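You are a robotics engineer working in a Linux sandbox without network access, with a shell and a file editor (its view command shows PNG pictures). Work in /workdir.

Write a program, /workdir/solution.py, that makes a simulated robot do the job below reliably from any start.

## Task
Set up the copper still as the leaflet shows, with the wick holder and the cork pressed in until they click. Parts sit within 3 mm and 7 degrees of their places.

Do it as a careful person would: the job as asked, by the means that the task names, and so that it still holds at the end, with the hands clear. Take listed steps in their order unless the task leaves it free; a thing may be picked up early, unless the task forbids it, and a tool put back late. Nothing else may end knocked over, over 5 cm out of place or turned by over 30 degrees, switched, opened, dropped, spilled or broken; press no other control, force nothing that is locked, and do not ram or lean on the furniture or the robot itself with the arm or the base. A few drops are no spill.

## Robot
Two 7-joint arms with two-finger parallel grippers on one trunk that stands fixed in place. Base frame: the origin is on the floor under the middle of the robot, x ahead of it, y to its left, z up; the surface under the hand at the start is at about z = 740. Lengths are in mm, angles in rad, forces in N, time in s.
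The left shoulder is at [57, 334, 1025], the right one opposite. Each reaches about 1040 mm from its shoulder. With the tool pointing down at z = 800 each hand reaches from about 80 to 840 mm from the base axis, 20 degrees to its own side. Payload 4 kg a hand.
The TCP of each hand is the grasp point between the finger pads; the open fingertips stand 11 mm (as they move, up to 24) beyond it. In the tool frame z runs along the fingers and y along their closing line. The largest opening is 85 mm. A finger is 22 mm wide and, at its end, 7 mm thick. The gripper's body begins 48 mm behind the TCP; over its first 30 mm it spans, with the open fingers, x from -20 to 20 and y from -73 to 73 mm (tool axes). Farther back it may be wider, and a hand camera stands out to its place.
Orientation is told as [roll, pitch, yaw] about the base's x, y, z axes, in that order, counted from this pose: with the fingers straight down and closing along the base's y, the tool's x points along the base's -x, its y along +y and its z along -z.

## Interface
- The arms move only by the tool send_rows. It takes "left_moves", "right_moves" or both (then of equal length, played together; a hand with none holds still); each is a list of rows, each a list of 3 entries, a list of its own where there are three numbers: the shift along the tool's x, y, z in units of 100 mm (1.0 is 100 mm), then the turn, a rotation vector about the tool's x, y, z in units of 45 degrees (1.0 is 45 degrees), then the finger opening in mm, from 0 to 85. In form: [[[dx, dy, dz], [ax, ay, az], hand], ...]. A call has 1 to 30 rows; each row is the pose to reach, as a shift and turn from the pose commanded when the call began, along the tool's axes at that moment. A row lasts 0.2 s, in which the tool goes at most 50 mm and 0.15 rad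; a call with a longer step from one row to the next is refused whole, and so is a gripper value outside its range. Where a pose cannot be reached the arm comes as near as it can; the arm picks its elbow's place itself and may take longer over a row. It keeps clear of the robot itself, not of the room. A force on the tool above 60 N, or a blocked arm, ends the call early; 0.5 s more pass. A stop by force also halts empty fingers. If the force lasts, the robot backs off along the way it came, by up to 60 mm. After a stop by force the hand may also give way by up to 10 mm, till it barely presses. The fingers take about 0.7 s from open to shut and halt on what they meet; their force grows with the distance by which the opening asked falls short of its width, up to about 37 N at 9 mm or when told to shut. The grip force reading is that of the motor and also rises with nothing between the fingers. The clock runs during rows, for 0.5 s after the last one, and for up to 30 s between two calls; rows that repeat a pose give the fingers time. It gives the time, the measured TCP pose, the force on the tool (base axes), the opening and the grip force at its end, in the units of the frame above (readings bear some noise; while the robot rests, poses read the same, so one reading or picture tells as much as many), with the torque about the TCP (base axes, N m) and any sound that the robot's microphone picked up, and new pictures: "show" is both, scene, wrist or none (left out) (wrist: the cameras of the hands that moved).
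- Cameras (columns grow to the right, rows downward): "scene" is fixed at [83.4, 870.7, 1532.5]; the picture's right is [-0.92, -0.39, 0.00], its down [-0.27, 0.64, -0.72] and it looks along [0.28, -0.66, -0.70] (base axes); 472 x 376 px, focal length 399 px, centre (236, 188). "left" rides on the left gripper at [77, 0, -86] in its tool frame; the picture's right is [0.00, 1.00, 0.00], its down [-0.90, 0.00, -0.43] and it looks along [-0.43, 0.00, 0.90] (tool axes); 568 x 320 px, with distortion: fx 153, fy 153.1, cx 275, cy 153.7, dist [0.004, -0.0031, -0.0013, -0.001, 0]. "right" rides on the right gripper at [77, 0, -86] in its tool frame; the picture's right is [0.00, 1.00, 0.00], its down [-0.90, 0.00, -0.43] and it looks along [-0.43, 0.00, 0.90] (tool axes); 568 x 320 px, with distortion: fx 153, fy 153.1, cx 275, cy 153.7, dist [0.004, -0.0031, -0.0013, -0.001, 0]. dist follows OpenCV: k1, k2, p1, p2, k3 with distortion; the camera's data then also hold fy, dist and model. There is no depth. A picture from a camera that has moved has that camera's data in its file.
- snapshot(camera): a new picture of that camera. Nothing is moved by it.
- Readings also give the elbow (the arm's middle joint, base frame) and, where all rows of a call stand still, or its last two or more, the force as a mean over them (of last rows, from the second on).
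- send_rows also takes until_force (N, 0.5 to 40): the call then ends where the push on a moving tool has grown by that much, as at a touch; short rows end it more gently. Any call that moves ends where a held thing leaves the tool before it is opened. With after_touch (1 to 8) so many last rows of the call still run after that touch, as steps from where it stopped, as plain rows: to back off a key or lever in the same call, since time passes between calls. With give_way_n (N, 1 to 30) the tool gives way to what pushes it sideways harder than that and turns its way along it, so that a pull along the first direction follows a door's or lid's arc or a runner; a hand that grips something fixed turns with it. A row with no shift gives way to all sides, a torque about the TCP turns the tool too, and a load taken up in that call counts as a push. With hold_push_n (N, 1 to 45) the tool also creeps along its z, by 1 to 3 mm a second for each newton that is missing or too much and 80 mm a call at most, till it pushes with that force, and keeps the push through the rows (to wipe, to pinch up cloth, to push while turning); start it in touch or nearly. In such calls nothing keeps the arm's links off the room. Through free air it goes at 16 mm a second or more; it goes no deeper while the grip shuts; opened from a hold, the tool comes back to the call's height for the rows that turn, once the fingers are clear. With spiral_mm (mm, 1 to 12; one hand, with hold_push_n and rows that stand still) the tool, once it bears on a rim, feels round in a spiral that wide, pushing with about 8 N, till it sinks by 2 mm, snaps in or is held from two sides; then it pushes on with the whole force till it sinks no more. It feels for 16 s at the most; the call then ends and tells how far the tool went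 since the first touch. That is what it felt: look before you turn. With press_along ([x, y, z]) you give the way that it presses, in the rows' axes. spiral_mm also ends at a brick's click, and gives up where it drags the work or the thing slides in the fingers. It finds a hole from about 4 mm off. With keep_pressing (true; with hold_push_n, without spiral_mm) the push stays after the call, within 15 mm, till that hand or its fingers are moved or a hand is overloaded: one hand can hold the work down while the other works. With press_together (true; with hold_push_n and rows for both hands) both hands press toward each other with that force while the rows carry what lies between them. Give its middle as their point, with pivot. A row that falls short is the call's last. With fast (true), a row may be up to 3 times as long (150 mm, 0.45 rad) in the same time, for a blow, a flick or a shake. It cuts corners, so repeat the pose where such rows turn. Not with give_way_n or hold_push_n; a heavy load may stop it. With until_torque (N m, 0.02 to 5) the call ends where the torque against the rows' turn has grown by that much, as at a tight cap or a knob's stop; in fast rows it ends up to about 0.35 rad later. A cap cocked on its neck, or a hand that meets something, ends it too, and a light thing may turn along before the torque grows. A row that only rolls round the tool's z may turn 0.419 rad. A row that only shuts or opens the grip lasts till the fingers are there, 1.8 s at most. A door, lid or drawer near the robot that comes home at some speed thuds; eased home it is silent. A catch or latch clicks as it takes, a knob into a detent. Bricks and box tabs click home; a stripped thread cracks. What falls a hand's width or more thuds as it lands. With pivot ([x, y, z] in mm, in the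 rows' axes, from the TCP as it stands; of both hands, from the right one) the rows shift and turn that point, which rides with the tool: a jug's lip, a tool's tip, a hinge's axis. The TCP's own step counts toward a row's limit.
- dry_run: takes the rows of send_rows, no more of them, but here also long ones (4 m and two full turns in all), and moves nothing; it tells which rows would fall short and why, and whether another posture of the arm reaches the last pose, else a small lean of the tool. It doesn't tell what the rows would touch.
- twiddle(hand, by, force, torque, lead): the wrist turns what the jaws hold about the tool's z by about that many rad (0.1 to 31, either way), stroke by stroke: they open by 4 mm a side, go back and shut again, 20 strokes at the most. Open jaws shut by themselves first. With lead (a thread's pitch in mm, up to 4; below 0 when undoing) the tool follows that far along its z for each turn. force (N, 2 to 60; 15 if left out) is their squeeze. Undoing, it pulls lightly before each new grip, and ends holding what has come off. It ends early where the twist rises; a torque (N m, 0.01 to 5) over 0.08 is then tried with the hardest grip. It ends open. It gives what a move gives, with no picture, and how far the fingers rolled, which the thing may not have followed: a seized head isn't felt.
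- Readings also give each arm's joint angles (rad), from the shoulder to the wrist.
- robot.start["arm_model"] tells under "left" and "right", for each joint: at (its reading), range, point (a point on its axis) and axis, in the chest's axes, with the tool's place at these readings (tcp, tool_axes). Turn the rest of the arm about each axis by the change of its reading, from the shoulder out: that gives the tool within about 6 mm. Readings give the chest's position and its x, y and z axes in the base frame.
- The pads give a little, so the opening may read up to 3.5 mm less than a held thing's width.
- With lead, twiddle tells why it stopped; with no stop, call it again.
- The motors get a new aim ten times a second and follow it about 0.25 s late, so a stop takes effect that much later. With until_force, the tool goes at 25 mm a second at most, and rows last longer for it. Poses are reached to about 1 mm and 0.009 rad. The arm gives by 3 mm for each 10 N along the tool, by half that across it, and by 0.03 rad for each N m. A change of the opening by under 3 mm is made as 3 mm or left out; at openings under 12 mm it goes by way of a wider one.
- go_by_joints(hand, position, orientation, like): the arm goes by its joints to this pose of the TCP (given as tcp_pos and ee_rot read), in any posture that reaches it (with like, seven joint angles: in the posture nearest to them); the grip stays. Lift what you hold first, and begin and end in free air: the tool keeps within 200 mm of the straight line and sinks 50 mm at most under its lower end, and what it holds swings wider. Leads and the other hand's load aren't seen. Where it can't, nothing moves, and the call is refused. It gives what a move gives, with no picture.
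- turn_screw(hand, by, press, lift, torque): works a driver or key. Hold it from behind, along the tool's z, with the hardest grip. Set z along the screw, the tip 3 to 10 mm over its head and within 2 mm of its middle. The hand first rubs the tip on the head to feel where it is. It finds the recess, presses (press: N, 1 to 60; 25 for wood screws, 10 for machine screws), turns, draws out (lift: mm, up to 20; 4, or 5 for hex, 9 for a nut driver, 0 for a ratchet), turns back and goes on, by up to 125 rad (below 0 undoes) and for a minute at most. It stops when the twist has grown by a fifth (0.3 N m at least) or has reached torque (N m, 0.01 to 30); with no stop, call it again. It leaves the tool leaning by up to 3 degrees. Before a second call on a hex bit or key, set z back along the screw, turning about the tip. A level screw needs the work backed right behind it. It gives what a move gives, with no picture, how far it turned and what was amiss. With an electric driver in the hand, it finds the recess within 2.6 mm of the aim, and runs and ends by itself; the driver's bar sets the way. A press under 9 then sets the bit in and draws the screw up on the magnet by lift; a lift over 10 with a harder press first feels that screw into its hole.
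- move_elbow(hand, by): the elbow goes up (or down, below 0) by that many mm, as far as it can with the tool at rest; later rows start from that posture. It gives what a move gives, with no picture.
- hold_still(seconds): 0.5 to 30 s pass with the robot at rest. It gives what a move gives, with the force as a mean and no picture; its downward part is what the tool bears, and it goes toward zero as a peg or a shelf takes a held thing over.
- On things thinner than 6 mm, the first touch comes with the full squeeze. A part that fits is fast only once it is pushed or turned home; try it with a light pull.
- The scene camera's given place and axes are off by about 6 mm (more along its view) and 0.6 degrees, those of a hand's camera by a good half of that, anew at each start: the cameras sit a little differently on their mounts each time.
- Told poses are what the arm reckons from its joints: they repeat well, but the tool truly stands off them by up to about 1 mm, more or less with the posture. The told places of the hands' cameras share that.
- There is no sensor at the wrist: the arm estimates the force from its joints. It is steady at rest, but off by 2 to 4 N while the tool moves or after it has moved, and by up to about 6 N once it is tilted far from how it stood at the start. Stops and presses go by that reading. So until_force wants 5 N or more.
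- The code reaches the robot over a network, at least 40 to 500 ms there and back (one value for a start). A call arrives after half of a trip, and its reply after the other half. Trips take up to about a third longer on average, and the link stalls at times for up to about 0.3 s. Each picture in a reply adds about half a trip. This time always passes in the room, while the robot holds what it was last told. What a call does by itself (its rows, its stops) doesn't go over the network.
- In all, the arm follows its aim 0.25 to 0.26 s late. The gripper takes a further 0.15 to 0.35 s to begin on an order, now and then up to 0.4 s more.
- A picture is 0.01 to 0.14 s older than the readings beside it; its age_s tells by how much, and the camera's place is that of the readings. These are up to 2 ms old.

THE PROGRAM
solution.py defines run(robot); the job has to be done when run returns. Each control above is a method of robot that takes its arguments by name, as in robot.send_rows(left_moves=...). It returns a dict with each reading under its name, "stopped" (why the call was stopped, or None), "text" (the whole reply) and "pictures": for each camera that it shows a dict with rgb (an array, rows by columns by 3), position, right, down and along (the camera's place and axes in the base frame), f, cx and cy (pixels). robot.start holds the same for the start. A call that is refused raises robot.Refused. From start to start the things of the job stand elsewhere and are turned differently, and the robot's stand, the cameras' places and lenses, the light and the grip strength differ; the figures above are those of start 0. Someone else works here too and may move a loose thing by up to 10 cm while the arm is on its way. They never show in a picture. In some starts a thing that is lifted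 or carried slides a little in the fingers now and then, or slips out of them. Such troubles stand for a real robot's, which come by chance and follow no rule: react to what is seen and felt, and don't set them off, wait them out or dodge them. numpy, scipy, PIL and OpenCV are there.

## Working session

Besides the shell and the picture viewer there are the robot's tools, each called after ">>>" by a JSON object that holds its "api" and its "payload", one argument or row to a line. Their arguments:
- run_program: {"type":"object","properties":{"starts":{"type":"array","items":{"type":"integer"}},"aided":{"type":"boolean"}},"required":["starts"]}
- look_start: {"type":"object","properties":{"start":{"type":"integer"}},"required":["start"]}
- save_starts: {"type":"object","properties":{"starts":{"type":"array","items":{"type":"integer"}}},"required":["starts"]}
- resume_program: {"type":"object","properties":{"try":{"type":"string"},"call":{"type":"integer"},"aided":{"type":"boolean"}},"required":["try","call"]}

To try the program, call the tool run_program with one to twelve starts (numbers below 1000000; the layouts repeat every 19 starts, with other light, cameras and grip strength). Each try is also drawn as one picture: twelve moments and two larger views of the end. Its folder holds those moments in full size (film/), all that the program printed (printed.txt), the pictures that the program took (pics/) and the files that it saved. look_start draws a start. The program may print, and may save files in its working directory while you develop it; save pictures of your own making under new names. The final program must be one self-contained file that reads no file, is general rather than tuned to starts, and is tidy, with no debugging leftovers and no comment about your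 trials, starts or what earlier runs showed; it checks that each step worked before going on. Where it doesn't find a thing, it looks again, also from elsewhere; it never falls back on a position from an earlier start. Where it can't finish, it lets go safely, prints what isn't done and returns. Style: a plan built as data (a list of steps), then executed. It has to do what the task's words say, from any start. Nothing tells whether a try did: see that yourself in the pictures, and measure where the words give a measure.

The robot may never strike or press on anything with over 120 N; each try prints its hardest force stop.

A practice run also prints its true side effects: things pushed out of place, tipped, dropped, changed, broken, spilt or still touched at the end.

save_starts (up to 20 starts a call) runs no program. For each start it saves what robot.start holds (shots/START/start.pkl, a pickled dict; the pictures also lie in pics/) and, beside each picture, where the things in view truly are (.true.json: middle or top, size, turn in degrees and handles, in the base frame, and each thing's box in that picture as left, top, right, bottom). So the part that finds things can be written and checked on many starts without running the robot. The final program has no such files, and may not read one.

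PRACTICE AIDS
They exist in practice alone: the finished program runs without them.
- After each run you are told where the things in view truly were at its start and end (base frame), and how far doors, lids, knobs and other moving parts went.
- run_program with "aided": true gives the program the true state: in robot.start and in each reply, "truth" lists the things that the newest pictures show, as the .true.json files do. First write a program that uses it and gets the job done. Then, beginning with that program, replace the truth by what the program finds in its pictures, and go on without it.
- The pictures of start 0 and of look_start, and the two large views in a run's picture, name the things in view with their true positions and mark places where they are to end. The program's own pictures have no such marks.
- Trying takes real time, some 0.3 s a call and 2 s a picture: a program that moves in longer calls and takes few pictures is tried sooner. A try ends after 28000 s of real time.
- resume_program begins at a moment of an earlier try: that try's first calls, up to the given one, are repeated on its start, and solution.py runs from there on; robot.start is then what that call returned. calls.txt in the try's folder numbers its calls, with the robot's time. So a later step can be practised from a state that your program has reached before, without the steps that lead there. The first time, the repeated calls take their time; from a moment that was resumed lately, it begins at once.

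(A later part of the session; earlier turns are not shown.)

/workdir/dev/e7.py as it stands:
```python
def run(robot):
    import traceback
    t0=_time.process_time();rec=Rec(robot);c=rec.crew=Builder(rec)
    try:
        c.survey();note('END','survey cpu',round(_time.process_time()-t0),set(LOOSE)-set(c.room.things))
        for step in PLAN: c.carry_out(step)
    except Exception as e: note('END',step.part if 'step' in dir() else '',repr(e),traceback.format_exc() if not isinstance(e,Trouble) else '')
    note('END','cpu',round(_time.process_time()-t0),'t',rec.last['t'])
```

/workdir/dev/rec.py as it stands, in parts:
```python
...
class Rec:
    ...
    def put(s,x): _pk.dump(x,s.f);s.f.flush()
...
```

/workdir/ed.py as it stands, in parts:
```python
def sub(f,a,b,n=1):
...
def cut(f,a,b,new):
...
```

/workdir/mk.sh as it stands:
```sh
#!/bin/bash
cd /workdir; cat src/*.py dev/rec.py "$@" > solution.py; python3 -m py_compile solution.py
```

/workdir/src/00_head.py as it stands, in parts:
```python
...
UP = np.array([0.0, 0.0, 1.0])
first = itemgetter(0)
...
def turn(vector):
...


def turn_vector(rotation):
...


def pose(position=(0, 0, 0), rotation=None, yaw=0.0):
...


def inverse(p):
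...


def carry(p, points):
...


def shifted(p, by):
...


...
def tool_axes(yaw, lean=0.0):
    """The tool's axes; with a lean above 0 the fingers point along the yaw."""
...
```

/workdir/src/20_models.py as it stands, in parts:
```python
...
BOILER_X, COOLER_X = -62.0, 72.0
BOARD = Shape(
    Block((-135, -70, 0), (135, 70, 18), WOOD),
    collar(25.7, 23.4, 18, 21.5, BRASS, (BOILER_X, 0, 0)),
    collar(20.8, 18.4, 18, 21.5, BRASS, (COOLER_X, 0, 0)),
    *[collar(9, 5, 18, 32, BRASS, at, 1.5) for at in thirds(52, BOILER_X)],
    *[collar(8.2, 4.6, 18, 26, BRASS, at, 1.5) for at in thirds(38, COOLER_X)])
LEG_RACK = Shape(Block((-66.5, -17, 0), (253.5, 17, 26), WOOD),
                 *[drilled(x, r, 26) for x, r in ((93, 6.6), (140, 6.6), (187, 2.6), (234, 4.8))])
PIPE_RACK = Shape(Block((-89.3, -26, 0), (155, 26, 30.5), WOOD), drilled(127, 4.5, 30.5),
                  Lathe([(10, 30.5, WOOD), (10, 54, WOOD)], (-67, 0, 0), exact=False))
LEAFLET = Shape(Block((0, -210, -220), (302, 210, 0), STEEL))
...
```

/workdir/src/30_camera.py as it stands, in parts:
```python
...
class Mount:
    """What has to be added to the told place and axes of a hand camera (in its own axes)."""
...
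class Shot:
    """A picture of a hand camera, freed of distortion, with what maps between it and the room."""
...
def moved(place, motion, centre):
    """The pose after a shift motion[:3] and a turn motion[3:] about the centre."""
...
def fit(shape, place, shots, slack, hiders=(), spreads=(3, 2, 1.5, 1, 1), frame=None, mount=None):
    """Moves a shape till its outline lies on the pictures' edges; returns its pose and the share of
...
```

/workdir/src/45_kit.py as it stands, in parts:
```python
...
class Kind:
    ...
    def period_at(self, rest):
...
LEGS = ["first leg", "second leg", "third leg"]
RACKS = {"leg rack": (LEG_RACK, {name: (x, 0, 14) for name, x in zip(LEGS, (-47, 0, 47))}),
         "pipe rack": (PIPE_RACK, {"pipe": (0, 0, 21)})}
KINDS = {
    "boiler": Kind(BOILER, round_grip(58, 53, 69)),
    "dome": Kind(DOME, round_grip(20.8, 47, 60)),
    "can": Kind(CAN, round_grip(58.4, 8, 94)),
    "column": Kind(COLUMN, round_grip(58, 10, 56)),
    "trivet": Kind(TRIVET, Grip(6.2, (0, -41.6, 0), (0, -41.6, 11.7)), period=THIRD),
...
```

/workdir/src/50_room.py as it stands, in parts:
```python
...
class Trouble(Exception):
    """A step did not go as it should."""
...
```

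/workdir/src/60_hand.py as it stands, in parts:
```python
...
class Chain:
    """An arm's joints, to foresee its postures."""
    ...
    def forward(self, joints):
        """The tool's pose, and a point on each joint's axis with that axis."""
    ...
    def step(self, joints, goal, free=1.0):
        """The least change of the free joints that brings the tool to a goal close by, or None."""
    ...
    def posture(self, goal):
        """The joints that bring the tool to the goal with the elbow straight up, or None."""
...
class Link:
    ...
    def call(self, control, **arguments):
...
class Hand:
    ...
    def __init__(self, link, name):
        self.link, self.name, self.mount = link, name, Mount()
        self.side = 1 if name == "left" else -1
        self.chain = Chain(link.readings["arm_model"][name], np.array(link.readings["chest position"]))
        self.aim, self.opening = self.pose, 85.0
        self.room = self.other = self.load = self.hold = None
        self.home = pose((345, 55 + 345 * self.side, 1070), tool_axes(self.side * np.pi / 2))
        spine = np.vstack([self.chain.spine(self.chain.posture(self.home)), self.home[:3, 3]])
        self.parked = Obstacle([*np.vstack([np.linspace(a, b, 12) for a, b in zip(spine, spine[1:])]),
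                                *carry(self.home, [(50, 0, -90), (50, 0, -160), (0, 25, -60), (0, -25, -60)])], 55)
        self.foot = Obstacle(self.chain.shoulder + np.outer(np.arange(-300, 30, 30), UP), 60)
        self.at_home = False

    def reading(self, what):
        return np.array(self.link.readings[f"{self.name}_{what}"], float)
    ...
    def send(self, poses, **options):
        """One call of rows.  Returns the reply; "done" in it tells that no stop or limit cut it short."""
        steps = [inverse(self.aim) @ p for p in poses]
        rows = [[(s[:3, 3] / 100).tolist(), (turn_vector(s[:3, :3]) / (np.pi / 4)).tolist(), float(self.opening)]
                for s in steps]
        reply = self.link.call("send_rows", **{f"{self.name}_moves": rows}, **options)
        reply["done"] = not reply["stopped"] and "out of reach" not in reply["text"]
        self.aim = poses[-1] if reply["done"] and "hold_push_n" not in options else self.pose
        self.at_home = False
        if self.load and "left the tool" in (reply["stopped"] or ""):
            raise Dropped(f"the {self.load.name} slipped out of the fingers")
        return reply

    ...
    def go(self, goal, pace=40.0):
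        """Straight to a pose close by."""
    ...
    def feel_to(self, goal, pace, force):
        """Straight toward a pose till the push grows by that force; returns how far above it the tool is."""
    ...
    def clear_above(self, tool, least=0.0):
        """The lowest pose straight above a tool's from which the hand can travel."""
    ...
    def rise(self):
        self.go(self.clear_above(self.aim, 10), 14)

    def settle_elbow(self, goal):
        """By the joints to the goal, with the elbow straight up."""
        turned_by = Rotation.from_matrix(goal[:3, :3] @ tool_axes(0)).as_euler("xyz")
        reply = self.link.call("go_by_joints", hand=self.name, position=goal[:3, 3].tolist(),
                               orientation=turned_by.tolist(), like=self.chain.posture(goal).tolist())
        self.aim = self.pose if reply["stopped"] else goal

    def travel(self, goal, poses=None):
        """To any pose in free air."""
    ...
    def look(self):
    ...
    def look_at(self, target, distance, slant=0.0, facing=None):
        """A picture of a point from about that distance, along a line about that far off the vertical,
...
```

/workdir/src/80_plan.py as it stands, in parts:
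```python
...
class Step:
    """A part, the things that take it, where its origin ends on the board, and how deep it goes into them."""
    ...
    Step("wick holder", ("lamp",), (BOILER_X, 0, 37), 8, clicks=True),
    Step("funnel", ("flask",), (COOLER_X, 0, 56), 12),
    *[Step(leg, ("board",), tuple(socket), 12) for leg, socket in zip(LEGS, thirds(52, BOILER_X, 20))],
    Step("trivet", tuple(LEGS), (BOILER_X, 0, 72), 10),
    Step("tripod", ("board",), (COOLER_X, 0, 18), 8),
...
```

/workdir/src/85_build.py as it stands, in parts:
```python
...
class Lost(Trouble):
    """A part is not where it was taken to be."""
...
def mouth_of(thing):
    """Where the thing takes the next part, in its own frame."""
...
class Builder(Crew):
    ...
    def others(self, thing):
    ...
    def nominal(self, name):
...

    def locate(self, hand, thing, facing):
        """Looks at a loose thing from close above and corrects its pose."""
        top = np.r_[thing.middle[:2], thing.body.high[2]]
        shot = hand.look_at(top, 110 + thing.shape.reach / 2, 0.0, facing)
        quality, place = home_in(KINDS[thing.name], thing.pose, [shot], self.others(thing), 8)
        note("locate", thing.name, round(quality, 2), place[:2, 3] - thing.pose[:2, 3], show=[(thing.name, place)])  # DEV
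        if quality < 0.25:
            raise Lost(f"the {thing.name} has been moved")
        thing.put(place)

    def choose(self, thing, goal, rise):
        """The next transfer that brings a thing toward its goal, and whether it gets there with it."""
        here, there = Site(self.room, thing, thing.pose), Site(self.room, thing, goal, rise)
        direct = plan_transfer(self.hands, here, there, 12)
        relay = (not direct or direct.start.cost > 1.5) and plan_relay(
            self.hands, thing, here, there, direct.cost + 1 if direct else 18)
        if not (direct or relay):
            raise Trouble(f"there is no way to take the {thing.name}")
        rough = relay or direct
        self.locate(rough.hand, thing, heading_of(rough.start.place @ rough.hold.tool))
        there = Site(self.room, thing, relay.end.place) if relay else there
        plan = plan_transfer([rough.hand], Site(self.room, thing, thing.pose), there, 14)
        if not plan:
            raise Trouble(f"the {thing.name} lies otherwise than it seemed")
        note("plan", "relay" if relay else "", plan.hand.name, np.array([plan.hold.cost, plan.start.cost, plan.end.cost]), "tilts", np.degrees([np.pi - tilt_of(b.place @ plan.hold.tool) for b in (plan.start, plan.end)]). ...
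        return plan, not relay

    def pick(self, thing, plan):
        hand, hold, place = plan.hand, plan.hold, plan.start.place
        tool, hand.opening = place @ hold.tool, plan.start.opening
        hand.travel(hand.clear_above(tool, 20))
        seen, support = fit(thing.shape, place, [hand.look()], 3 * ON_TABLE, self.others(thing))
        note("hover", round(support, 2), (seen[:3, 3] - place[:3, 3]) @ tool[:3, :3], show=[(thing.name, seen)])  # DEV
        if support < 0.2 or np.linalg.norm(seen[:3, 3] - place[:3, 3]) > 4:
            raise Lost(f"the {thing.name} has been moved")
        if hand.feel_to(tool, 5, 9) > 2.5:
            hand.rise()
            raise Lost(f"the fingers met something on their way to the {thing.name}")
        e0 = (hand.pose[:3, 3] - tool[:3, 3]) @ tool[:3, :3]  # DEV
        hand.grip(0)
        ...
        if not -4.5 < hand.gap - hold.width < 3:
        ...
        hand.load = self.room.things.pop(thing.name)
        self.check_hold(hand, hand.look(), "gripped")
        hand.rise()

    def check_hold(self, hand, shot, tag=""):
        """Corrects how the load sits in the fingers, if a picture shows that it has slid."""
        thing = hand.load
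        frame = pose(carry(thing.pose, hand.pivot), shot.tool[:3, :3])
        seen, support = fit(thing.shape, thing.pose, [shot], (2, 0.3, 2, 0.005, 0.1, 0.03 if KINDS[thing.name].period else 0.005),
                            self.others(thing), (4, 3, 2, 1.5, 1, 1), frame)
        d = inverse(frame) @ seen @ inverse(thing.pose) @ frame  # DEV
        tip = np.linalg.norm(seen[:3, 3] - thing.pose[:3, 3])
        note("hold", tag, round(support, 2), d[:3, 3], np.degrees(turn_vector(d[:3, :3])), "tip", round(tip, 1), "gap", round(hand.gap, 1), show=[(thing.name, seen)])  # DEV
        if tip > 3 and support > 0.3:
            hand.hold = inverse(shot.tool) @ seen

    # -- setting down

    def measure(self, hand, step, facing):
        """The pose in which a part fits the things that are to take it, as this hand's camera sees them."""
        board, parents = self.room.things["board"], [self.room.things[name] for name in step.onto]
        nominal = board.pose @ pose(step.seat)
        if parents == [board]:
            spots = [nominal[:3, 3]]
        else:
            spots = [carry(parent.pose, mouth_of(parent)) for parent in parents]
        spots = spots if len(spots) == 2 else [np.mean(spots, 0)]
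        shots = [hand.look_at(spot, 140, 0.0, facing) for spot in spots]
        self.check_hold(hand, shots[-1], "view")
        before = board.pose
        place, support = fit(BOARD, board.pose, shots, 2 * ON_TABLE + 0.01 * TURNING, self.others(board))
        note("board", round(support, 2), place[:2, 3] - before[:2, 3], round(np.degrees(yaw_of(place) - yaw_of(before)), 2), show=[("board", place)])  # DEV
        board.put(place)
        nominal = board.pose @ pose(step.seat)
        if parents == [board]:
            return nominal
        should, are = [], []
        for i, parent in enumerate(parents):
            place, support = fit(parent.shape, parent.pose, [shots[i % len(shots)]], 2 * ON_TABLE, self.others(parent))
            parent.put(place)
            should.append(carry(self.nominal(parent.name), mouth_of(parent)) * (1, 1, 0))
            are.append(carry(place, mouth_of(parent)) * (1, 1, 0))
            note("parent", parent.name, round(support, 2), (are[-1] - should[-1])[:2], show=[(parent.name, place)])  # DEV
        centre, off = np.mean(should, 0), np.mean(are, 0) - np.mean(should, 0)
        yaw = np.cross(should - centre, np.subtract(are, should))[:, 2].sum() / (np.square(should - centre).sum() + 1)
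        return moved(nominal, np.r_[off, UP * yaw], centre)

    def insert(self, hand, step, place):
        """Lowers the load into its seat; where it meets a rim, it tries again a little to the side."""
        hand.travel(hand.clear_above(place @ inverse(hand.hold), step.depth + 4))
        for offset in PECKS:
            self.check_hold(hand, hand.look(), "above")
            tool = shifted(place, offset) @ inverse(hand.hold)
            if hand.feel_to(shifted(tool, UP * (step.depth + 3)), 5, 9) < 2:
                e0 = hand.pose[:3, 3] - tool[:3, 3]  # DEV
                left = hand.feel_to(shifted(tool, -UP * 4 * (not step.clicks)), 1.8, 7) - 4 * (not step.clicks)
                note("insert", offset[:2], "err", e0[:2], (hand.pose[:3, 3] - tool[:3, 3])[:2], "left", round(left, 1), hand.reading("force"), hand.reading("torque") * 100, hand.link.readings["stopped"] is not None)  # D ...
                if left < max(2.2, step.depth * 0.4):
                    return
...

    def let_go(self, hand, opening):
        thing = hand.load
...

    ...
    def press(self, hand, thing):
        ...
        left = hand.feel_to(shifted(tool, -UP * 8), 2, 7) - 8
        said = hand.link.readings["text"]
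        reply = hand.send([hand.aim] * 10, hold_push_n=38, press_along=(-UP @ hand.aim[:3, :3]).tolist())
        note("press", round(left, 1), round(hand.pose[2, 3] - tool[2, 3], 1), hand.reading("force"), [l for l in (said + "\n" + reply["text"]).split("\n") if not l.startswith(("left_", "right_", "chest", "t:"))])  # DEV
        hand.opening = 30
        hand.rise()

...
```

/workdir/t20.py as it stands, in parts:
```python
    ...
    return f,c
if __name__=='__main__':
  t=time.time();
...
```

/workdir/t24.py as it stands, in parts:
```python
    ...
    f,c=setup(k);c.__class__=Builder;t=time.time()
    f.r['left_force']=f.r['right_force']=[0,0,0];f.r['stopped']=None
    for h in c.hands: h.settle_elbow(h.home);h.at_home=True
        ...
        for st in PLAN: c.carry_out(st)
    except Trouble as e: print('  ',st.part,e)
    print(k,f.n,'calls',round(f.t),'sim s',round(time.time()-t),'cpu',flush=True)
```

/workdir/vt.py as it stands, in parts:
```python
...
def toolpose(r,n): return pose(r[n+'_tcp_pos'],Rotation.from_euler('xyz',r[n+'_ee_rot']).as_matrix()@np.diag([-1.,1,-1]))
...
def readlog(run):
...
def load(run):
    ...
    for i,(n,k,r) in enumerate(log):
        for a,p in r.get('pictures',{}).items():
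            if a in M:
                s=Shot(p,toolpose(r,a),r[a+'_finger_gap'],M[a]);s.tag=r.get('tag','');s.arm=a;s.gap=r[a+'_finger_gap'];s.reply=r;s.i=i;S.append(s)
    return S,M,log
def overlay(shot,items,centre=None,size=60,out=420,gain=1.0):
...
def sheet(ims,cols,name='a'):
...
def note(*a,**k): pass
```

```bash
cd /workdir; cat > nv.py <<'EOF'
# python3 nv.py RUN regex [size] [from] [to] [raw]: sheet of the pictures that notes refer to
from vt import *
import re
def shape_of(n): return {'board':BOARD,'leaflet':LEAFLET,'leg rack':LEG_RACK,'pipe rack':PIPE_RACK}.get(n) or KINDS[n].shape
def notes(run):
    log=readlog(run);pics=[];out=[];n=0
    for name,k,r in log:
        if name=='note':
            out.append((n,k,pics[-3:]))
        else:
            n+=name!='start'
            for a,p in r.get('pictures',{}).items():
                if a!='scene': pics.append((a,p,r))
    return out,log
def mkshot(x,k):
    a,p,r=x;s=Shot(p,toolpose(r,a),r[a+'_finger_gap'],Mount(k['state']['fix'][a]));s.arm=a;return s
if __name__=='__main__':
    ims=[];a=sys.argv;size=float(a[3]) if len(a)>3 else 0;lo,hi=(int(a[4]),int(a[5])) if len(a)>5 else (0,9999)
    for run in a[1].split(','):
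      N,log=notes(run)
      for n,k,pics in N:
        if lo<=n<=hi and re.search(a[2],k['line']) and 'show' in k:
            for x in pics[-k.get('shots',1):]:
                s=mkshot(x,k);items=[(shape_of(m),p) for m,p in k['show']];sh,p=items[0]
                sz=size or np.clip(3.2*sh.reach*153/np.linalg.norm(s.eye-carry(p,sh.middle)),50,330)
                im=overlay(s,[] if len(a)>6 else items,carry(p,sh.middle),sz,300)
                cv2.putText(im,run[-2:]+' '+k['line'][:26],(2,12),0,.45,(255,255,255));ims.append(im)
    print(len(ims));sheet(ims[:24],min(6,len(ims)))
EOF
python3 nv.py 012_start5 . 0 78 175; python3 - <<'EOF'
from vt import *
log=[l for l in readlog('012_start5') if l[0]!='note']
for i in range(145,156):
    n,k,r=log[i]
    if n=='send_rows': print(i,{a:b for a,b in k.items() if 'moves' not in a},len(k['right_moves']),np.array(k['right_moves'][-1][0])*100,r['right_tcp_pos'],r['right_force'],r['stopped'],r['right_finger_gap'],r['t'])
print(log[149][2]['text'],log[149][2].keys())
EOF
```

```text
39
145 {} 1 [0. 0. 0.] [562.8, -83.3, 808.7] [-3.1, 0.0, 3.2] None 32.8 232.8
146 {} 3 [ 32.24   0.   -10.79] [562.5, -83.4, 839.6] [-2.5, 0.0, 1.0] None 32.8 234.0
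147 {} 12 [11.85 -0.5  19.57] [576.8, -100.0, 845.6] [0.8, -1.3, 1.0] None 0.0 237.1
148 {'until_force': 7} 12 [ 0.  0. 23.] [577.2, -100.2, 821.7] [-0.2, -0.7, 2.6] None 0.0 240.1
149 {'hold_push_n': 38, 'press_along': [-1.8000473861852006e-17, 7.075220729787553e-17, 1.0]} 10 [0. 0. 0.] [578.7, -99.2, 807.9] [-11.1, -4.7, 39.1] None 0.0 242.7
150 {} 3 [ -0.07  -0.31 -34.  ] [576.8, -99.7, 819.0] [1.0, -1.2, -0.3] None 30.0 243.9
152 {} 2 [-64.54   1.95   8.79] [534.1, -51.9, 810.3] [-0.5, -0.4, 0.8] None 30.0 245.3
154 {} 5 [ 72.98 212.45  27.48] [420.3, -247.0, 796.4] [0.6, 0.3, 0.1] None 30.0 247.5
t: 242.7
left_tcp_pos: [344.6, 400.3, 1070.6]
left_ee_rot: [-0.002, 0.004, 1.572]
left_force: [-0.6, 0.1, -1.6]
left_mean force: [-0.64, 0.16, -1.53]
left_torque: [0.09, 0.03, -0.04]
left_finger_gap: 85.2
left_grasp_force: 0.1
left_joint angles: [-0.281, -0.031, -0.03, 1.813, -0.003, 1.36, 1.82]
left_elbow: [46.1, 331.0, 1445.1]
right_tcp_pos: [578.7, -99.2, 807.9]
right_ee_rot: [-0.009, -0.002, 2.273]
right_force: [-11.1, -4.7, 39.1]
right_mean force: [-7.44, -3.47, 24.5]
right_torque: [-0.03, 0.21, 0.1]
right_finger_gap: 0.0
right_grasp_force: 12.8
right_joint angles: [0.604, 0.857, 0.351, 1.379, -0.33, 0.955, -1.045]
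right_elbow: [326.0, -153.1, 1297.9]
right joints allow a turn about the tool's z of: [2.443, -5.061]
chest position: [-1.0, 0.0, 1024.8]
chest axes: [[1.0, 0.0, 0.001], [0.0, 1.0, 0.0], [-0.001, 0.0, 1.0]] dict_keys(['stopped', 'text', 't', 'left_tcp_pos', 'left_ee_rot', 'left_force', 'left_mean force', 'left_torque', 'left_finger_gap', 'left_grasp_force', 'left_joint angles', 'left_elbow', 'right_tcp_pos', 'right_ee_rot', 'right_force', 'right_mean force', 'right_torque', 'right_finger_gap', 'right_grasp_force', 'right_joint angles', 'right_elbow', "right joints allow a turn about the tool's z of", 'chest position', 'chest axes', 'pictures', 'real', 'tag'])
```

View /workdir/v/a.png

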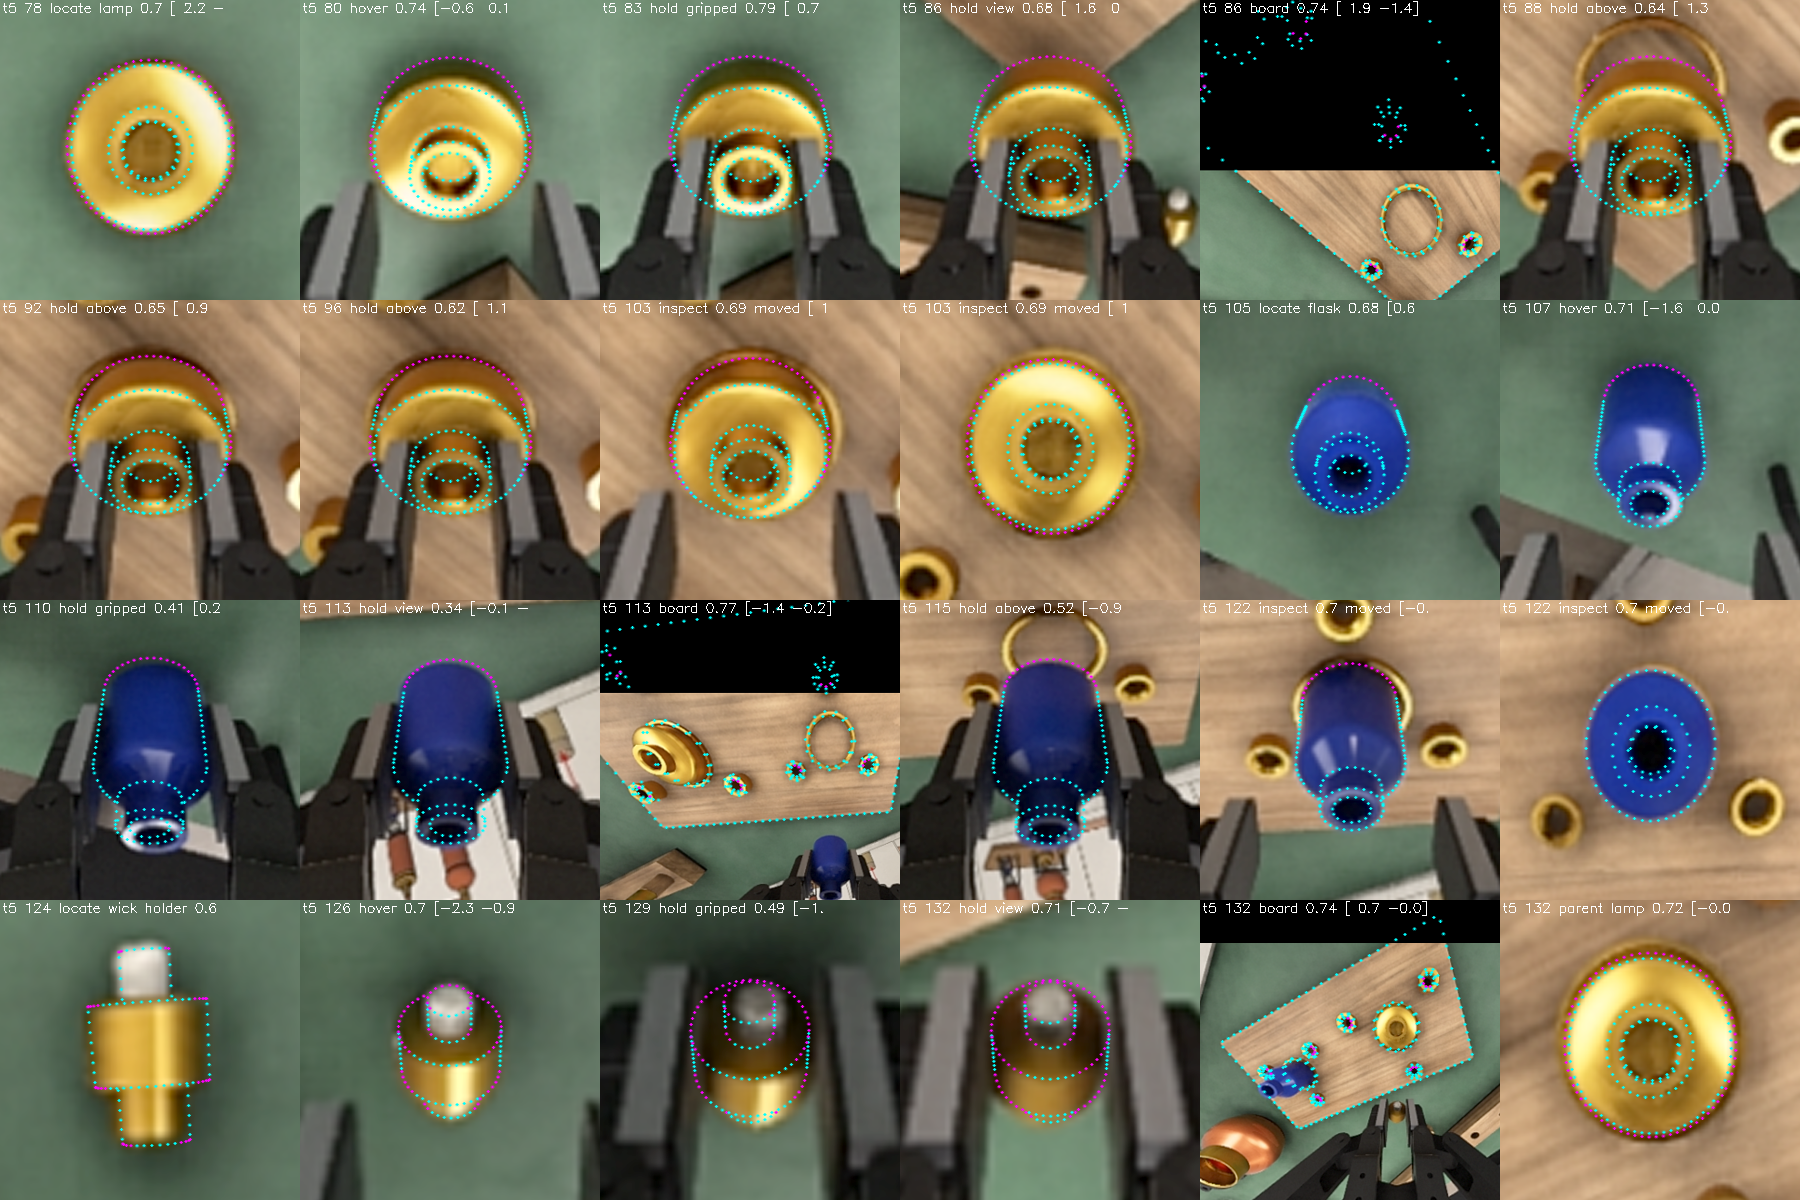

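```bash
cd /workdir; python3 nv.py 012_start5 'hold|insp|loc' 0 134 175
```

```text
12
```

View /workdir/v/a.png

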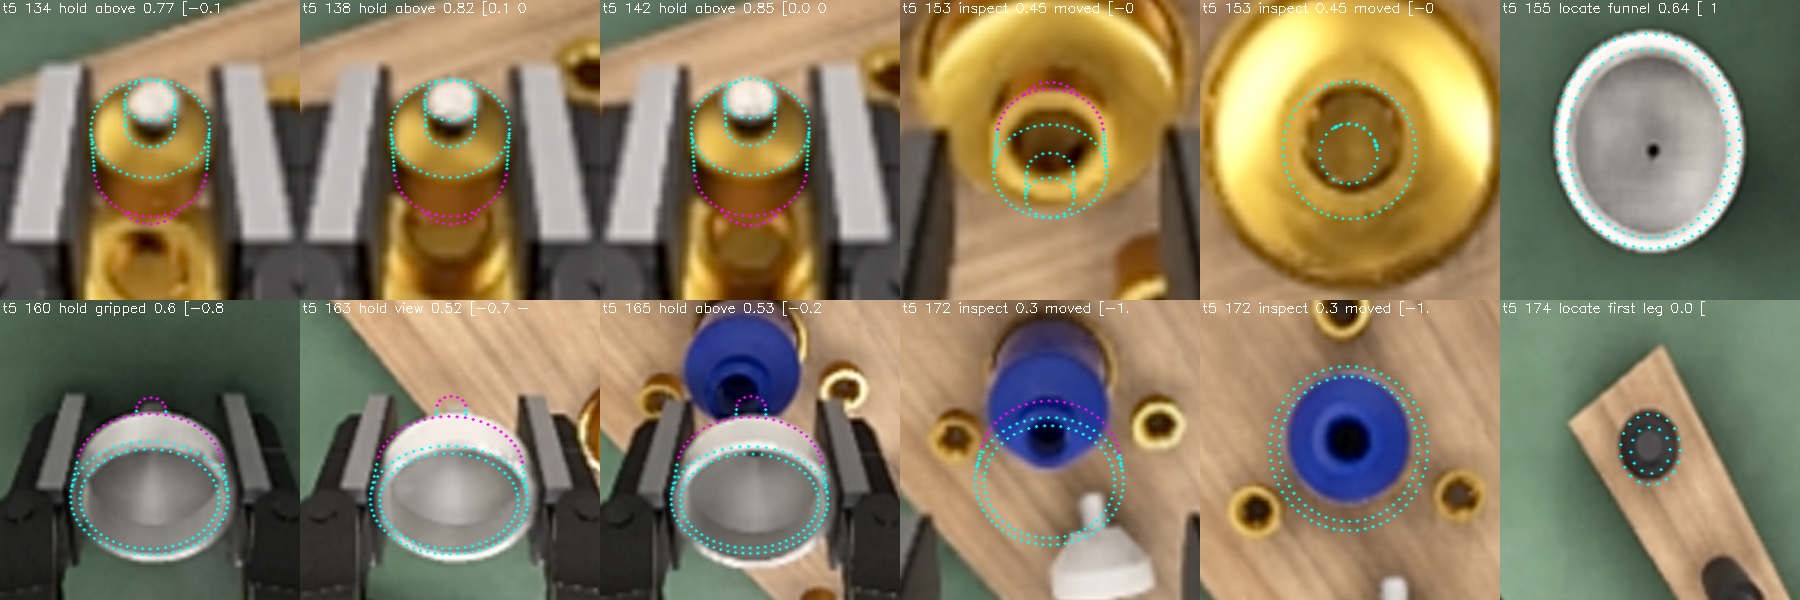

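```bash
cd /workdir; cat > t25.py <<'EOF'
from vt import *
def track(run):
    log=[l for l in readlog(run) if l[0]!='note'];s=log[0][2];out=[]
    ch={n:Chain(s['arm_model'][n],np.array(s['chest position'])) for n in('left','right')}
    cmd={n:None for n in ch};last=s
    for i,(name,k,r) in enumerate(log):
        if name=='go_by_joints': cmd[k['hand']]=pose(k['position'],Rotation.from_euler('xyz',k['orientation']).as_matrix()@tool_axes(0))
        if name=='send_rows':
            for n in ch:
                if n+'_moves' in k and cmd[n] is not None:
                    P=[cmd[n]]+[cmd[n]@pose(np.array(d)*100,turn(np.array(a)*np.pi/4)) for d,a,g in k[n+'_moves']]
                    M=toolpose(r,n);q=np.array(r[n+'_joint angles'])
                    if 'hold_push_n' in k: cmd[n]=None;continue
                    if r['stopped']: cmd[n]=M;out.append(dict(i=i,n=n,stop=1));continue
                    cmd[n]=P[-1];e=np.r_[M[:3,3]-P[-1][:3,3],turn_vector(M[:3,:3]@P[-1][:3,:3].T)]
                    T,pts,ax=ch[n].forward(q);J=np.vstack([np.cross(ax,T[:3,3]-pts).T,ax.T])
                    d=np.r_[P[-1][:3,3]-P[-2][:3,3],turn_vector(P[-1][:3,:3]@P[-2][:3,:3].T)];W=np.r_[[1/300]*3,[1]*3]
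                    out.append(dict(i=i,n=n,stop=0,e=e,J=J,dq=np.linalg.pinv(J*W[:,None])@(d*W),d=d,tot=P[-1][:3,3]-P[0][:3,3],uf='until_force' in k,F=np.array(r[n+'_force']),q=q))
    return out
if __name__=='__main__':
  for run in ('012_start5','012_start9','010_start1','010_start2','010_start3'):
    O=track(run)
    for n in('left','right'):
        A=[];b=[]
        for o in O:
            if o['n']!=n: continue
            if o['stop']: break
            if np.abs(o['d']).sum()>0: A.append(o['J'][:3]*np.tanh(o['dq']/.002));b.append(o['e'][:3])
        B=np.array(b);A=np.vstack(A);b=np.hstack(b);x=np.linalg.lstsq(A,b,rcond=None)[0]
        print(run,n,len(B),'mean',B.mean(0),'sd',B.std(0),'resid',(b-A@x).reshape(-1,3).std(0),x*1000,'ac',np.array([np.corrcoef(B[1:,j],B[:-1,j])[0,1] for j in range(3)]))
  for o in track('012_start9')[-46:]:
    print(o['i'],'stop' if o['stop'] else f"{o['tot'].round(1)} e {o['e'][:3].round(1)} {(o['e'][3:]*1000).round(1)} F {o['F']}",end=' | ' if o['i']%2 else '\n')
EOF
python3 t25.py
```

```text
012_start5 left 32 mean [0.22 0.03 0.11] sd [0.61 0.45 0.58] resid [0.59 0.44 0.56] [  -0.03   -0.3     0.14   -0.11    0.27   -0.61 1219.44] ac [0.46 0.35 0.47]
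012_start5 right 24 mean [0.26 0.17 0.03] sd [0.33 0.47 0.53] resid [0.36 0.41 0.46] [   0.14    0.43    0.01    0.55    0.78    0.8  4091.61] ac [-0.23  0.27 -0.07]
012_start9 left 18 mean [0.12 0.2  0.13] sd [0.24 0.34 0.45] resid [0.22 0.3  0.42] [   0.1     0.17    0.42   -0.07    0.57   -0.63 -311.26] ac [-0.04  0.15  0.07]
012_start9 right 25 mean [ 0.07 -0.02 -0.06] sd [0.39 0.4  0.28] resid [0.39 0.36 0.26] [ -0.21   0.08  -0.28   0.38  -0.34   0.77 545.06] ac [ 0.12  0.13 -0.23]
010_start1 left 16 mean [-0.02  0.23 -0.07] sd [0.48 0.5  0.48] resid [0.44 0.43 0.46] [   -0.1     -0.29     0.15    -0.58    -0.23    -1.68 -2068.95] ac [ 0.01  0.   -0.22]
010_start1 right 18 mean [-0.02 -0.1   0.12] sd [0.35 0.29 0.34] resid [0.32 0.28 0.31] [  0.13   0.45  -0.03   0.7    0.36   0.44 134.04] ac [ 0.08 -0.06 -0.06]
010_start2 left 16 mean [0.06 0.15 0.02] sd [0.44 0.49 0.59] resid [0.4  0.47 0.52] [   0.3    -0.45    0.29    0.01    0.33   -0.46 1036.06] ac [0.39 0.19 0.03]
010_start2 right 18 mean [-0.01 -0.11  0.07] sd [0.35 0.36 0.59] resid [0.31 0.34 0.54] [    0.28     0.49     0.38     0.53     0.67     0.26 -4454.14] ac [-0.12  0.35  0.4 ]
010_start3 left 16 mean [0.08 0.06 0.08] sd [0.43 0.49 0.44] resid [0.47 0.32 0.42] [  -0.35   -0.48   -0.24   -0.77    0.07   -1.6  2049.58] ac [ 0.24  0.29 -0.25]
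010_start3 right 18 mean [0.03 0.08 0.17] sd [0.41 0.55 0.49] resid [0.32 0.46 0.49] [   -0.06     0.32    -0.11     0.27     1.29    -0.03 -4257.  ] ac [0.19 0.19 0.02]
78 [ -68.4  358.8 -276.6] e [0.1 0.3 0.1] [-3.2  1.6 -0.3] F [-0.3 -1.1 -2.3]
80 [56.  33.5 11. ] e [ 0.3 -0.7  0.5] [-1.7 -1.   2. ] F [ 0.7 -0.2 -1.7]
82 [  0.   0. -20.] e [ 0.7 -0.2 -0.3] [-1.7 -1.   2. ] F [ 2.1 -0.8 -0.4]
83 [0. 0. 0.] e [ 0.7 -0.1 -0. ] [-1.7 -1.   2. ] F [ 2.1 -0.7 -0.2] | 85 [ 0.  0. 16.] e [ 0.6 -0.3  0.3] [-1.7 -1.   2. ] F [-0.5 -1.3 -2.9] | 86 [177.1 -80.7  21.4] e [ 0.5  0.  -0.3] [ 1.5  1.3 -5.8] F [ 1.  -0.7 -2.6]
88 [66.8 56.2  8.5] e [-0.2 -0.4 -0.1] [ 1.1 -1.5 -4.2] F [ 1.1 -1.1 -1.1]
90 [  0.  -0. -25.] e [-0.3  0.7 -0.2] [ 2.4 -3.  -2.2] F [ 1.1  0.  -1.5]
91 stop | 92 [0.  0.  3.3] e [-0.2 -1.2  0.8] [-6.2 10.5  0. ] F [ 0.6  0.4 -3.4]
94 [ 1.4  0.  -0.8] e [ 0.2 -0.6  0.9] [-6.2  7.2 -2.3] F [ 0.8  0.8 -1.6]
95 stop | 96 [0. 0. 3.] e [-0.1 -0.6  0.1] [-2.8  9.4 -0.5] F [ 0.3 -0.2 -0.7]
98 [-3.2  0.1 -2.8] e [-0.4 -1.1  0.1] [ 3.4  3.6 -0.8] F [0.4 0.  0.3]
99 stop | 100 [0. 0. 3.] e [-0.1 -0.3  0. ] [-0.2 -2.8  0.2] F [-0.1  0.6 -2.5]
102 [ 1.7  1.5 -2.6] e [ 0.2 -0.   0.2] [ 0.6  3.8 -0.6] F [-0.8 -0.1 -2.1]
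103 stop | 104 [0. 0. 3.] e [-0.5 -0.2  0.6] [0. 0. 0.] F [-0.4 -0.1 -0.5]
106 [-2.  -2.6 -1.8] e [-0.3 -0.5  0.2] [-5.3  1.5  7.1] F [-0.1 -0.1 -1.1]
107 stop | 108 [0. 0. 3.] e [ 0.4 -1.5 -0.3] [-1.4  0.1  0.1] F [-1.2  0.1 -2. ]
110 [ 0.5  1.7 -2.6] e [-0.9 -1.2  0.1] [ 1.6 -1.9 -2.3] F [-0.6 -1.  -1.1]
111 stop | 112 [0. 0. 3.] e [-0.2  0.2 -0.2] [-0.2 -2.8  0.2] F [ 0.5 -1.6 -2.1]
114 [ 0.9 -1.7 -2.5] e [-0.6  0.3 -0.3] [-6.7  1.6 -0.8] F [ 0.2 -0.8 -1.7]
115 stop | 116 [ 0. -0.  3.] e [ 0.2 -1.4 -0.3] [0. 0. 0.] F [ 2.8 -1.6 -2.8]
118 [ 1.9  1.3 -2.4] e [-0.5 -1.3 -0.3] [ 4.4 -2.2 -2.5] F [ 2.1 -1.8 -1.7]
119 stop | 120 [0. 0. 3.] e [ 0.3 -1.3  0. ] [-1.5 -1.3  0.2] F [ 2.1 -1.4 -2.5]
122 [-5.  -2.8 -1.8] e [-0.1 -0.4  0.2] [-7.2  3.8 -1.9] F [ 1.1  0.5 -1.4]
123 stop | 124 [0. 0. 3.] e [-0.6 -0.3  0.1] [0. 0. 0.] F [ 1.2  0.9 -2.4]
126 [ 1.7  4.  -2.6] e [-0.9 -0.4  0.1] [ 2.9 -3.4  6.7] F [ 1.4 -0.1 -2.8]
127 stop | 128 [ 0. -0.  3.] e [-1.2 -0.2 -0.3] [0. 0. 0.] F [ 0.8  0.1 -1.8]
130 [-0.9 -5.5 -2. ] e [-0.7 -0.3  0.8] [ 2.8 -3.4 -2.3] F [ 0.2  0.1 -1.7]
131 stop | 132 [ 0. -0.  3.] e [ 0.2  0.1 -0.3] [-1.5  7.9 -0.4] F [-0.4 -0.3 -1.5]
134 [-1.6  3.7 -3.2] e [ 0.3 -0.6  0.1] [-3.   3.4 -2.3] F [-1.  -0.3 -1.5]
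135 stop | 136 [0. 0. 3.] e [-1.4  1.  -0.2] [0. 0. 0.] F [-0.7  0.8 -2.3]
138 [ 3.5 -2.5 -3. ] e [-0.6  0.9  0.3] [2.4 5.4 4.7] F [ 0.1  2.4 -0.5]
139 stop | 140 [ 0. -0.  3.] e [-0.4 -0.4 -1.2] [ 0.8  0.7 -0. ] F [ 0.2  3.2 -1.5]
```

```bash
cd /workdir; python3 - <<'EOF'
from ed import *
sub('60_hand.py','''    def settle_elbow(self, goal):
        """By the joints to the goal, with the elbow straight up."""
        turned_by = Rotation.from_matrix(goal[:3, :3] @ tool_axes(0)).as_euler("xyz")
        reply = self.link.call("go_by_joints", hand=self.name, position=goal[:3, 3].tolist(),
                               orientation=turned_by.tolist(), like=self.chain.posture(goal).tolist())
        self.aim = self.pose if reply["stopped"] else goal
''','''    def by_joints(self, goal, like):
        turned_by = Rotation.from_matrix(goal[:3, :3] @ tool_axes(0)).as_euler("xyz")
        reply = self.link.call("go_by_joints", hand=self.name, position=goal[:3, 3].tolist(),
                               orientation=turned_by.tolist(), like=like.tolist())
        self.aim, self.adrift = self.pose if reply["stopped"] else goal, False

    def settle_elbow(self, goal):
        """To the goal, with the elbow straight up."""
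        self.by_joints(goal, self.chain.posture(goal))

    def push(self, force, spiral=None):
        """Presses straight down with a force; with a spiral's width, it feels round for a hole first."""
        options = {"spiral_mm": spiral} if spiral else {}
        reply = self.send([self.aim] * 10, hold_push_n=force, press_along=(-UP @ self.aim[:3, :3]).tolist(), **options)
        if not reply["stopped"]:
            self.aim, self.adrift = shifted(self.pose, -UP * max(0.0, self.reading("force")[2]) / 2), True
        return reply
''')
sub('60_hand.py','''        self.go(self.clear_above(self.aim, 10), 14)
''','''        self.go(self.clear_above(self.pose if self.adrift else self.aim, 10), 14)
        if self.adrift:      # after a push, where the arm is told to be is only roughly known
            self.by_joints(self.aim, self.reading("joint angles"))
''')
sub('60_hand.py','''        self.at_home = False

    def reading''','''        self.at_home = self.adrift = False

    def reading''')
sub('60_hand.py','''poses[-1] if reply["done"] and "hold_push_n" not in options else self.pose
        self.at_home = False''','''poses[-1] if reply["done"] else self.pose
        self.at_home, self.adrift = False, self.adrift and not reply["stopped"]''')
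sub('80_plan.py','Step("trivet", tuple(LEGS),','Step("trivet", ("board",),')
sub('80_plan.py','(COOLER_X, 0, 56), 12)','(COOLER_X, 0, 58), 10)')
f='85_build.py'
cut(f,'    def locate(','    def choose','''    def sight(self, thing, shots, turns):
        """Corrects a thing's pose by pictures from straight above; returns how well its edges fit."""
        place, support = fit(thing.shape, thing.pose, shots, (3, 3, 2, 0, 0, 0.1 * turns), self.others(thing))
        note("sight", thing.name, round(support, 2), place[:3, 3] - thing.pose[:3, 3], round(np.degrees(turn_vector(place[:3, :3] @ thing.pose[:3, :3].T)[2]), 1), show=[(thing.name, place)])  # DEV
        thing.put(shifted(place, UP * (thing.pose - place)[2, 3]))
        return support

    def locate(self, hand, thing, facing):
        """Looks at a loose thing from close above and corrects its pose."""
        top = np.r_[thing.middle[:2], thing.body.high[2]]
        shot = hand.look_at(top, 110 + thing.shape.reach / 2, 0.0, facing)
        if self.sight(thing, [shot], KINDS[thing.name].period_at(thing.pose) > 0) < 0.25:
            raise Lost(f"the {thing.name} has been moved")

''')
sub(f,'''        self.check_hold(hand, hand.look(), "gripped")
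''','''        hand.seen = None
        self.check_hold(hand, hand.look(), "gripped")
''')
cut(f,'    def check_hold(','    # -- setting','''    def check_hold(self, hand, shot, tag=""):
        """Corrects how the load sits in the fingers, if a picture shows that it has slid."""
        thing = hand.load
        frame = pose(carry(thing.pose, hand.pivot), shot.tool[:3, :3])
        slack = np.array([2, 1, 2, 0.005, 0.1, 0.03 if KINDS[thing.name].period else 0.005])
        start = thing.pose if hand.seen is None else shot.tool @ hand.seen
        held, s0 = fit(thing.shape, start, [shot], slack * (0.1, 1, 0.1, 1, 0.05, 1), self.others(thing), (2, 1.5, 1, 1), frame)
        seen, support = fit(thing.shape, start, [shot], slack, self.others(thing), (4, 3, 2, 1.5, 1, 1), frame)
        d, d0 = [inverse(frame) @ p @ inverse(thing.pose) @ frame for p in (seen, held)]  # DEV
        tip = np.linalg.norm(seen[:3, 3] - held[:3, 3])
        note("hold", tag, round(s0, 2), d0[:3, 3], np.degrees(turn_vector(d0[:3, :3]))[1:], round(support, 2), d[:3, 3], np.degrees(turn_vector(d[:3, :3]))[1:], "tip", round(tip, 1), "gap", round(hand.gap, 1), show=[(thing.name, seen)], expect=thing.pose)  # DEV
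        if hand.seen is None:
            hand.seen = inverse(shot.tool) @ held
            hand.hold[1, 3] += (carry(hand.seen, hand.pivot) - carry(hand.hold, hand.pivot))[1]
        elif tip > 2 and support > s0 + 0.1:
            note("slid")  # DEV
            hand.hold = hand.seen = inverse(shot.tool) @ seen

''')
cut(f,'    def measure(','    def let_go','''    def measure(self, hand, step, facing):
        """The pose in which a part fits the things that are to take it, as this hand's camera sees them."""
        board, parents = self.room.things["board"], [self.room.things[name] for name in step.onto]
        if parents == [board]:
            shot = hand.look_at(carry(board.pose, (*step.seat[:2], 25)), 140, 0.0, facing)
            self.check_hold(hand, shot, "view")
            self.sight(board, [shot], 0.1)
            return board.pose @ pose(step.seat)
        should, are = [], []
        for parent in parents:
            shot = hand.look_at(carry(parent.pose, mouth_of(parent)), 140, 0.0, facing)
            self.check_hold(hand, shot, "view")
            self.sight(board, [shot], 0.1)
            self.sight(parent, [shot], 0)
            should.append(carry(self.nominal(parent.name), mouth_of(parent)) * (1, 1, 0))
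            are.append(carry(parent.pose, mouth_of(parent)) * (1, 1, 0))
            note("parent", parent.name, (are[-1] - should[-1])[:2])  # DEV
        centre, off = np.mean(should, 0), np.mean(are, 0) - np.mean(should, 0)
        yaw = np.cross(should - centre, np.subtract(are, should))[:, 2].sum() / (np.square(should - centre).sum() + 1)
        return moved(self.nominal(step.part), np.r_[off, UP * yaw], centre)

    def insert(self, hand, step, place):
        """Lowers the load into its seat; where it meets a rim, it feels round for the way in."""
        place = shifted(place, OFFSET())  # DEV
        hand.travel(hand.clear_above(place @ inverse(hand.hold), step.depth + 4))
        for attempt in range(4):
            self.check_hold(hand, hand.look(), "above")
            tool = place @ inverse(hand.hold)
            if hand.feel_to(shifted(tool, UP * (step.depth + 2)), 5, 9) < 2:
                left = hand.feel_to(shifted(tool, -UP * 3), 1.3, 6) - 3
                note("insert", "err", (hand.pose[:3, 3] - tool[:3, 3])[:2], "left", round(left, 1), hand.reading("force"), hand.reading("torque") * 100, hand.link.readings["stopped"] is not None)  # DEV
                if left > max(2.0, step.depth * 0.4) or step.clicks:
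                    self.check_hold(hand, hand.look(), "rim")
                    t0 = hand.link.readings["t"]  # DEV
                    reply = hand.push(25 if step.clicks else 8, 4)
                    left = hand.pose[2, 3] - tool[2, 3]
                    note("spiral", hand.pose[:3, 3] - tool[:3, 3], hand.reading("force"), round(reply["t"] - t0), said(reply))  # DEV
                    self.check_hold(hand, hand.look(), "after")
                if left < max(2.0, step.depth * 0.4):
                    return
            hand.rise()
        raise Trouble(f"the {step.part} does not go in")

''')
cut(f,'        said = hand.link','        hand.opening = 30','''        before = said(hand.link.readings)  # DEV
        reply = hand.push(38)
        note("press", round(left, 1), round(hand.pose[2, 3] - tool[2, 3], 1), hand.reading("force"), before, said(reply))  # DEV
''')
sub(f,"        hand.opening = 30\n        hand.rise()","        hand.rise()\n        hand.opening = 30")
s=open('dev/rec.py').read()+'''def said(r): return [l for l in r["text"].split("\\n") if not l.startswith(("left_", "right_", "chest", "t:","left j","right j"))]
import os as _os
_K=int((_os.getcwd().split('start')+['0'])[1]);_rng=np.random.default_rng(_K)
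def OFFSET(): return np.zeros(3)
'''
open('dev/rec.py','w').write(s)
s=open('dev/e7.py').read()+'''def OFFSET():
    a=_rng.uniform(0,6.3);o=2.3*np.array([np.cos(a),np.sin(a),0])*(_K>=19)
    if _K>=19: note('offset',o[:2])
    return o
'''
open('dev/e8.py','w').write(s)
EOF
cat >> vt.py <<'EOF'
def said(r): return ''
def OFFSET(): return np.zeros(3)
EOF
sed -i "s/f.r\['stopped'\]=None/f.r['stopped']=None;f.r['left_torque']=f.r['right_torque']=[0,0,0]/; s/except Trouble as e: print('  ',st.part,e)/except Trouble as e: import traceback;print('  ',st.part,e,[(x.name,x.lineno) for x in traceback.extract_tb(e.__traceback__)][2:],[h.aim[:3,3].round() for h in c.hands])/" t24.py
cat > all24.sh <<'EOF'
export OMP_NUM_THREADS=1 OPENBLAS_NUM_THREADS=1; (timeout 560 python3 t24.py 0 1 2 3 4 5 6 7 8 > o1.txt 2>&1 &  timeout 560 python3 t24.py 9 10 11 12 13 14 15 16 17 18 > o2.txt 2>&1; wait); cat o1.txt o2.txt
EOF
bash all24.sh
```

```text
   wick holder the right arm finds no free way [('fetch_and_fit', 201), ('set_down', 160), ('travel', 279)] [array([ 345.,  400., 1070.]), array([300., 281., 829.])]
0 50 calls 77 sim s 11 cpu
1 464 calls 724 sim s 37 cpu
2 442 calls 662 sim s 26 cpu
   cork the left camera can't get a view [('fetch_and_fit', 203), ('measure', 117), ('look_at', 328)] [array([ 521., -108.,  795.]), array([ 345., -290., 1070.])]
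3 399 calls 593 sim s 25 cpu
   coil the right arm finds no free way [('fetch_and_fit', 201), ('set_down', 160), ('travel', 279)] [array([ 345.,  400., 1070.]), array([ 528., -165.,  826.])]
4 272 calls 429 sim s 19 cpu
5 431 calls 691 sim s 22 cpu
6 451 calls 679 sim s 29 cpu
   sieve the right camera can't get a view [('fetch_and_fit', 203), ('measure', 117), ('look_at', 328)] [array([ 345.,  400., 1070.]), array([320., 341., 807.])]
7 259 calls 383 sim s 19 cpu
8 448 calls 705 sim s 26 cpu
9 432 calls 669 sim s 23 cpu
10 445 calls 693 sim s 36 cpu
   lid the left camera can't get a view [('fetch_and_fit', 203), ('measure', 117), ('look_at', 328)] [array([ 317., -213.,  816.]), array([ 345., -290., 1070.])]
11 316 calls 482 sim s 21 cpu
12 447 calls 693 sim s 34 cpu
   wick holder the left arm finds no free way [('fetch_and_fit', 199), ('<lambda>', 13), ('pick', 12), ('pick', 64), ('travel', 279)] [array([ 531., -293.,  833.]), array([ 345., -290., 1070.])]
13 77 calls 122 sim s 14 cpu
14 438 calls 672 sim s 28 cpu
   coil the right arm finds no free way [('fetch_and_fit', 199), ('<lambda>', 13), ('pick', 12), ('pick', 64), ('travel', 279)] [array([ 345.,  400., 1070.]), array([ 749., -463.,  817.])]
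15 261 calls 382 sim s 14 cpu
   coil there is no way to take the coil [('fetch_and_fit', 197), ('choose', 51)] [array([572., 213., 914.]), array([ 345., -290., 1070.])]
16 258 calls 384 sim s 19 cpu
   coil the right arm finds no free way [('fetch_and_fit', 201), ('set_down', 160), ('travel', 279)] [array([ 345.,  400., 1070.]), array([ 640., -332.,  823.])]
17 264 calls 387 sim s 18 cpu
18 447 calls 687 sim s 30 cpu
```

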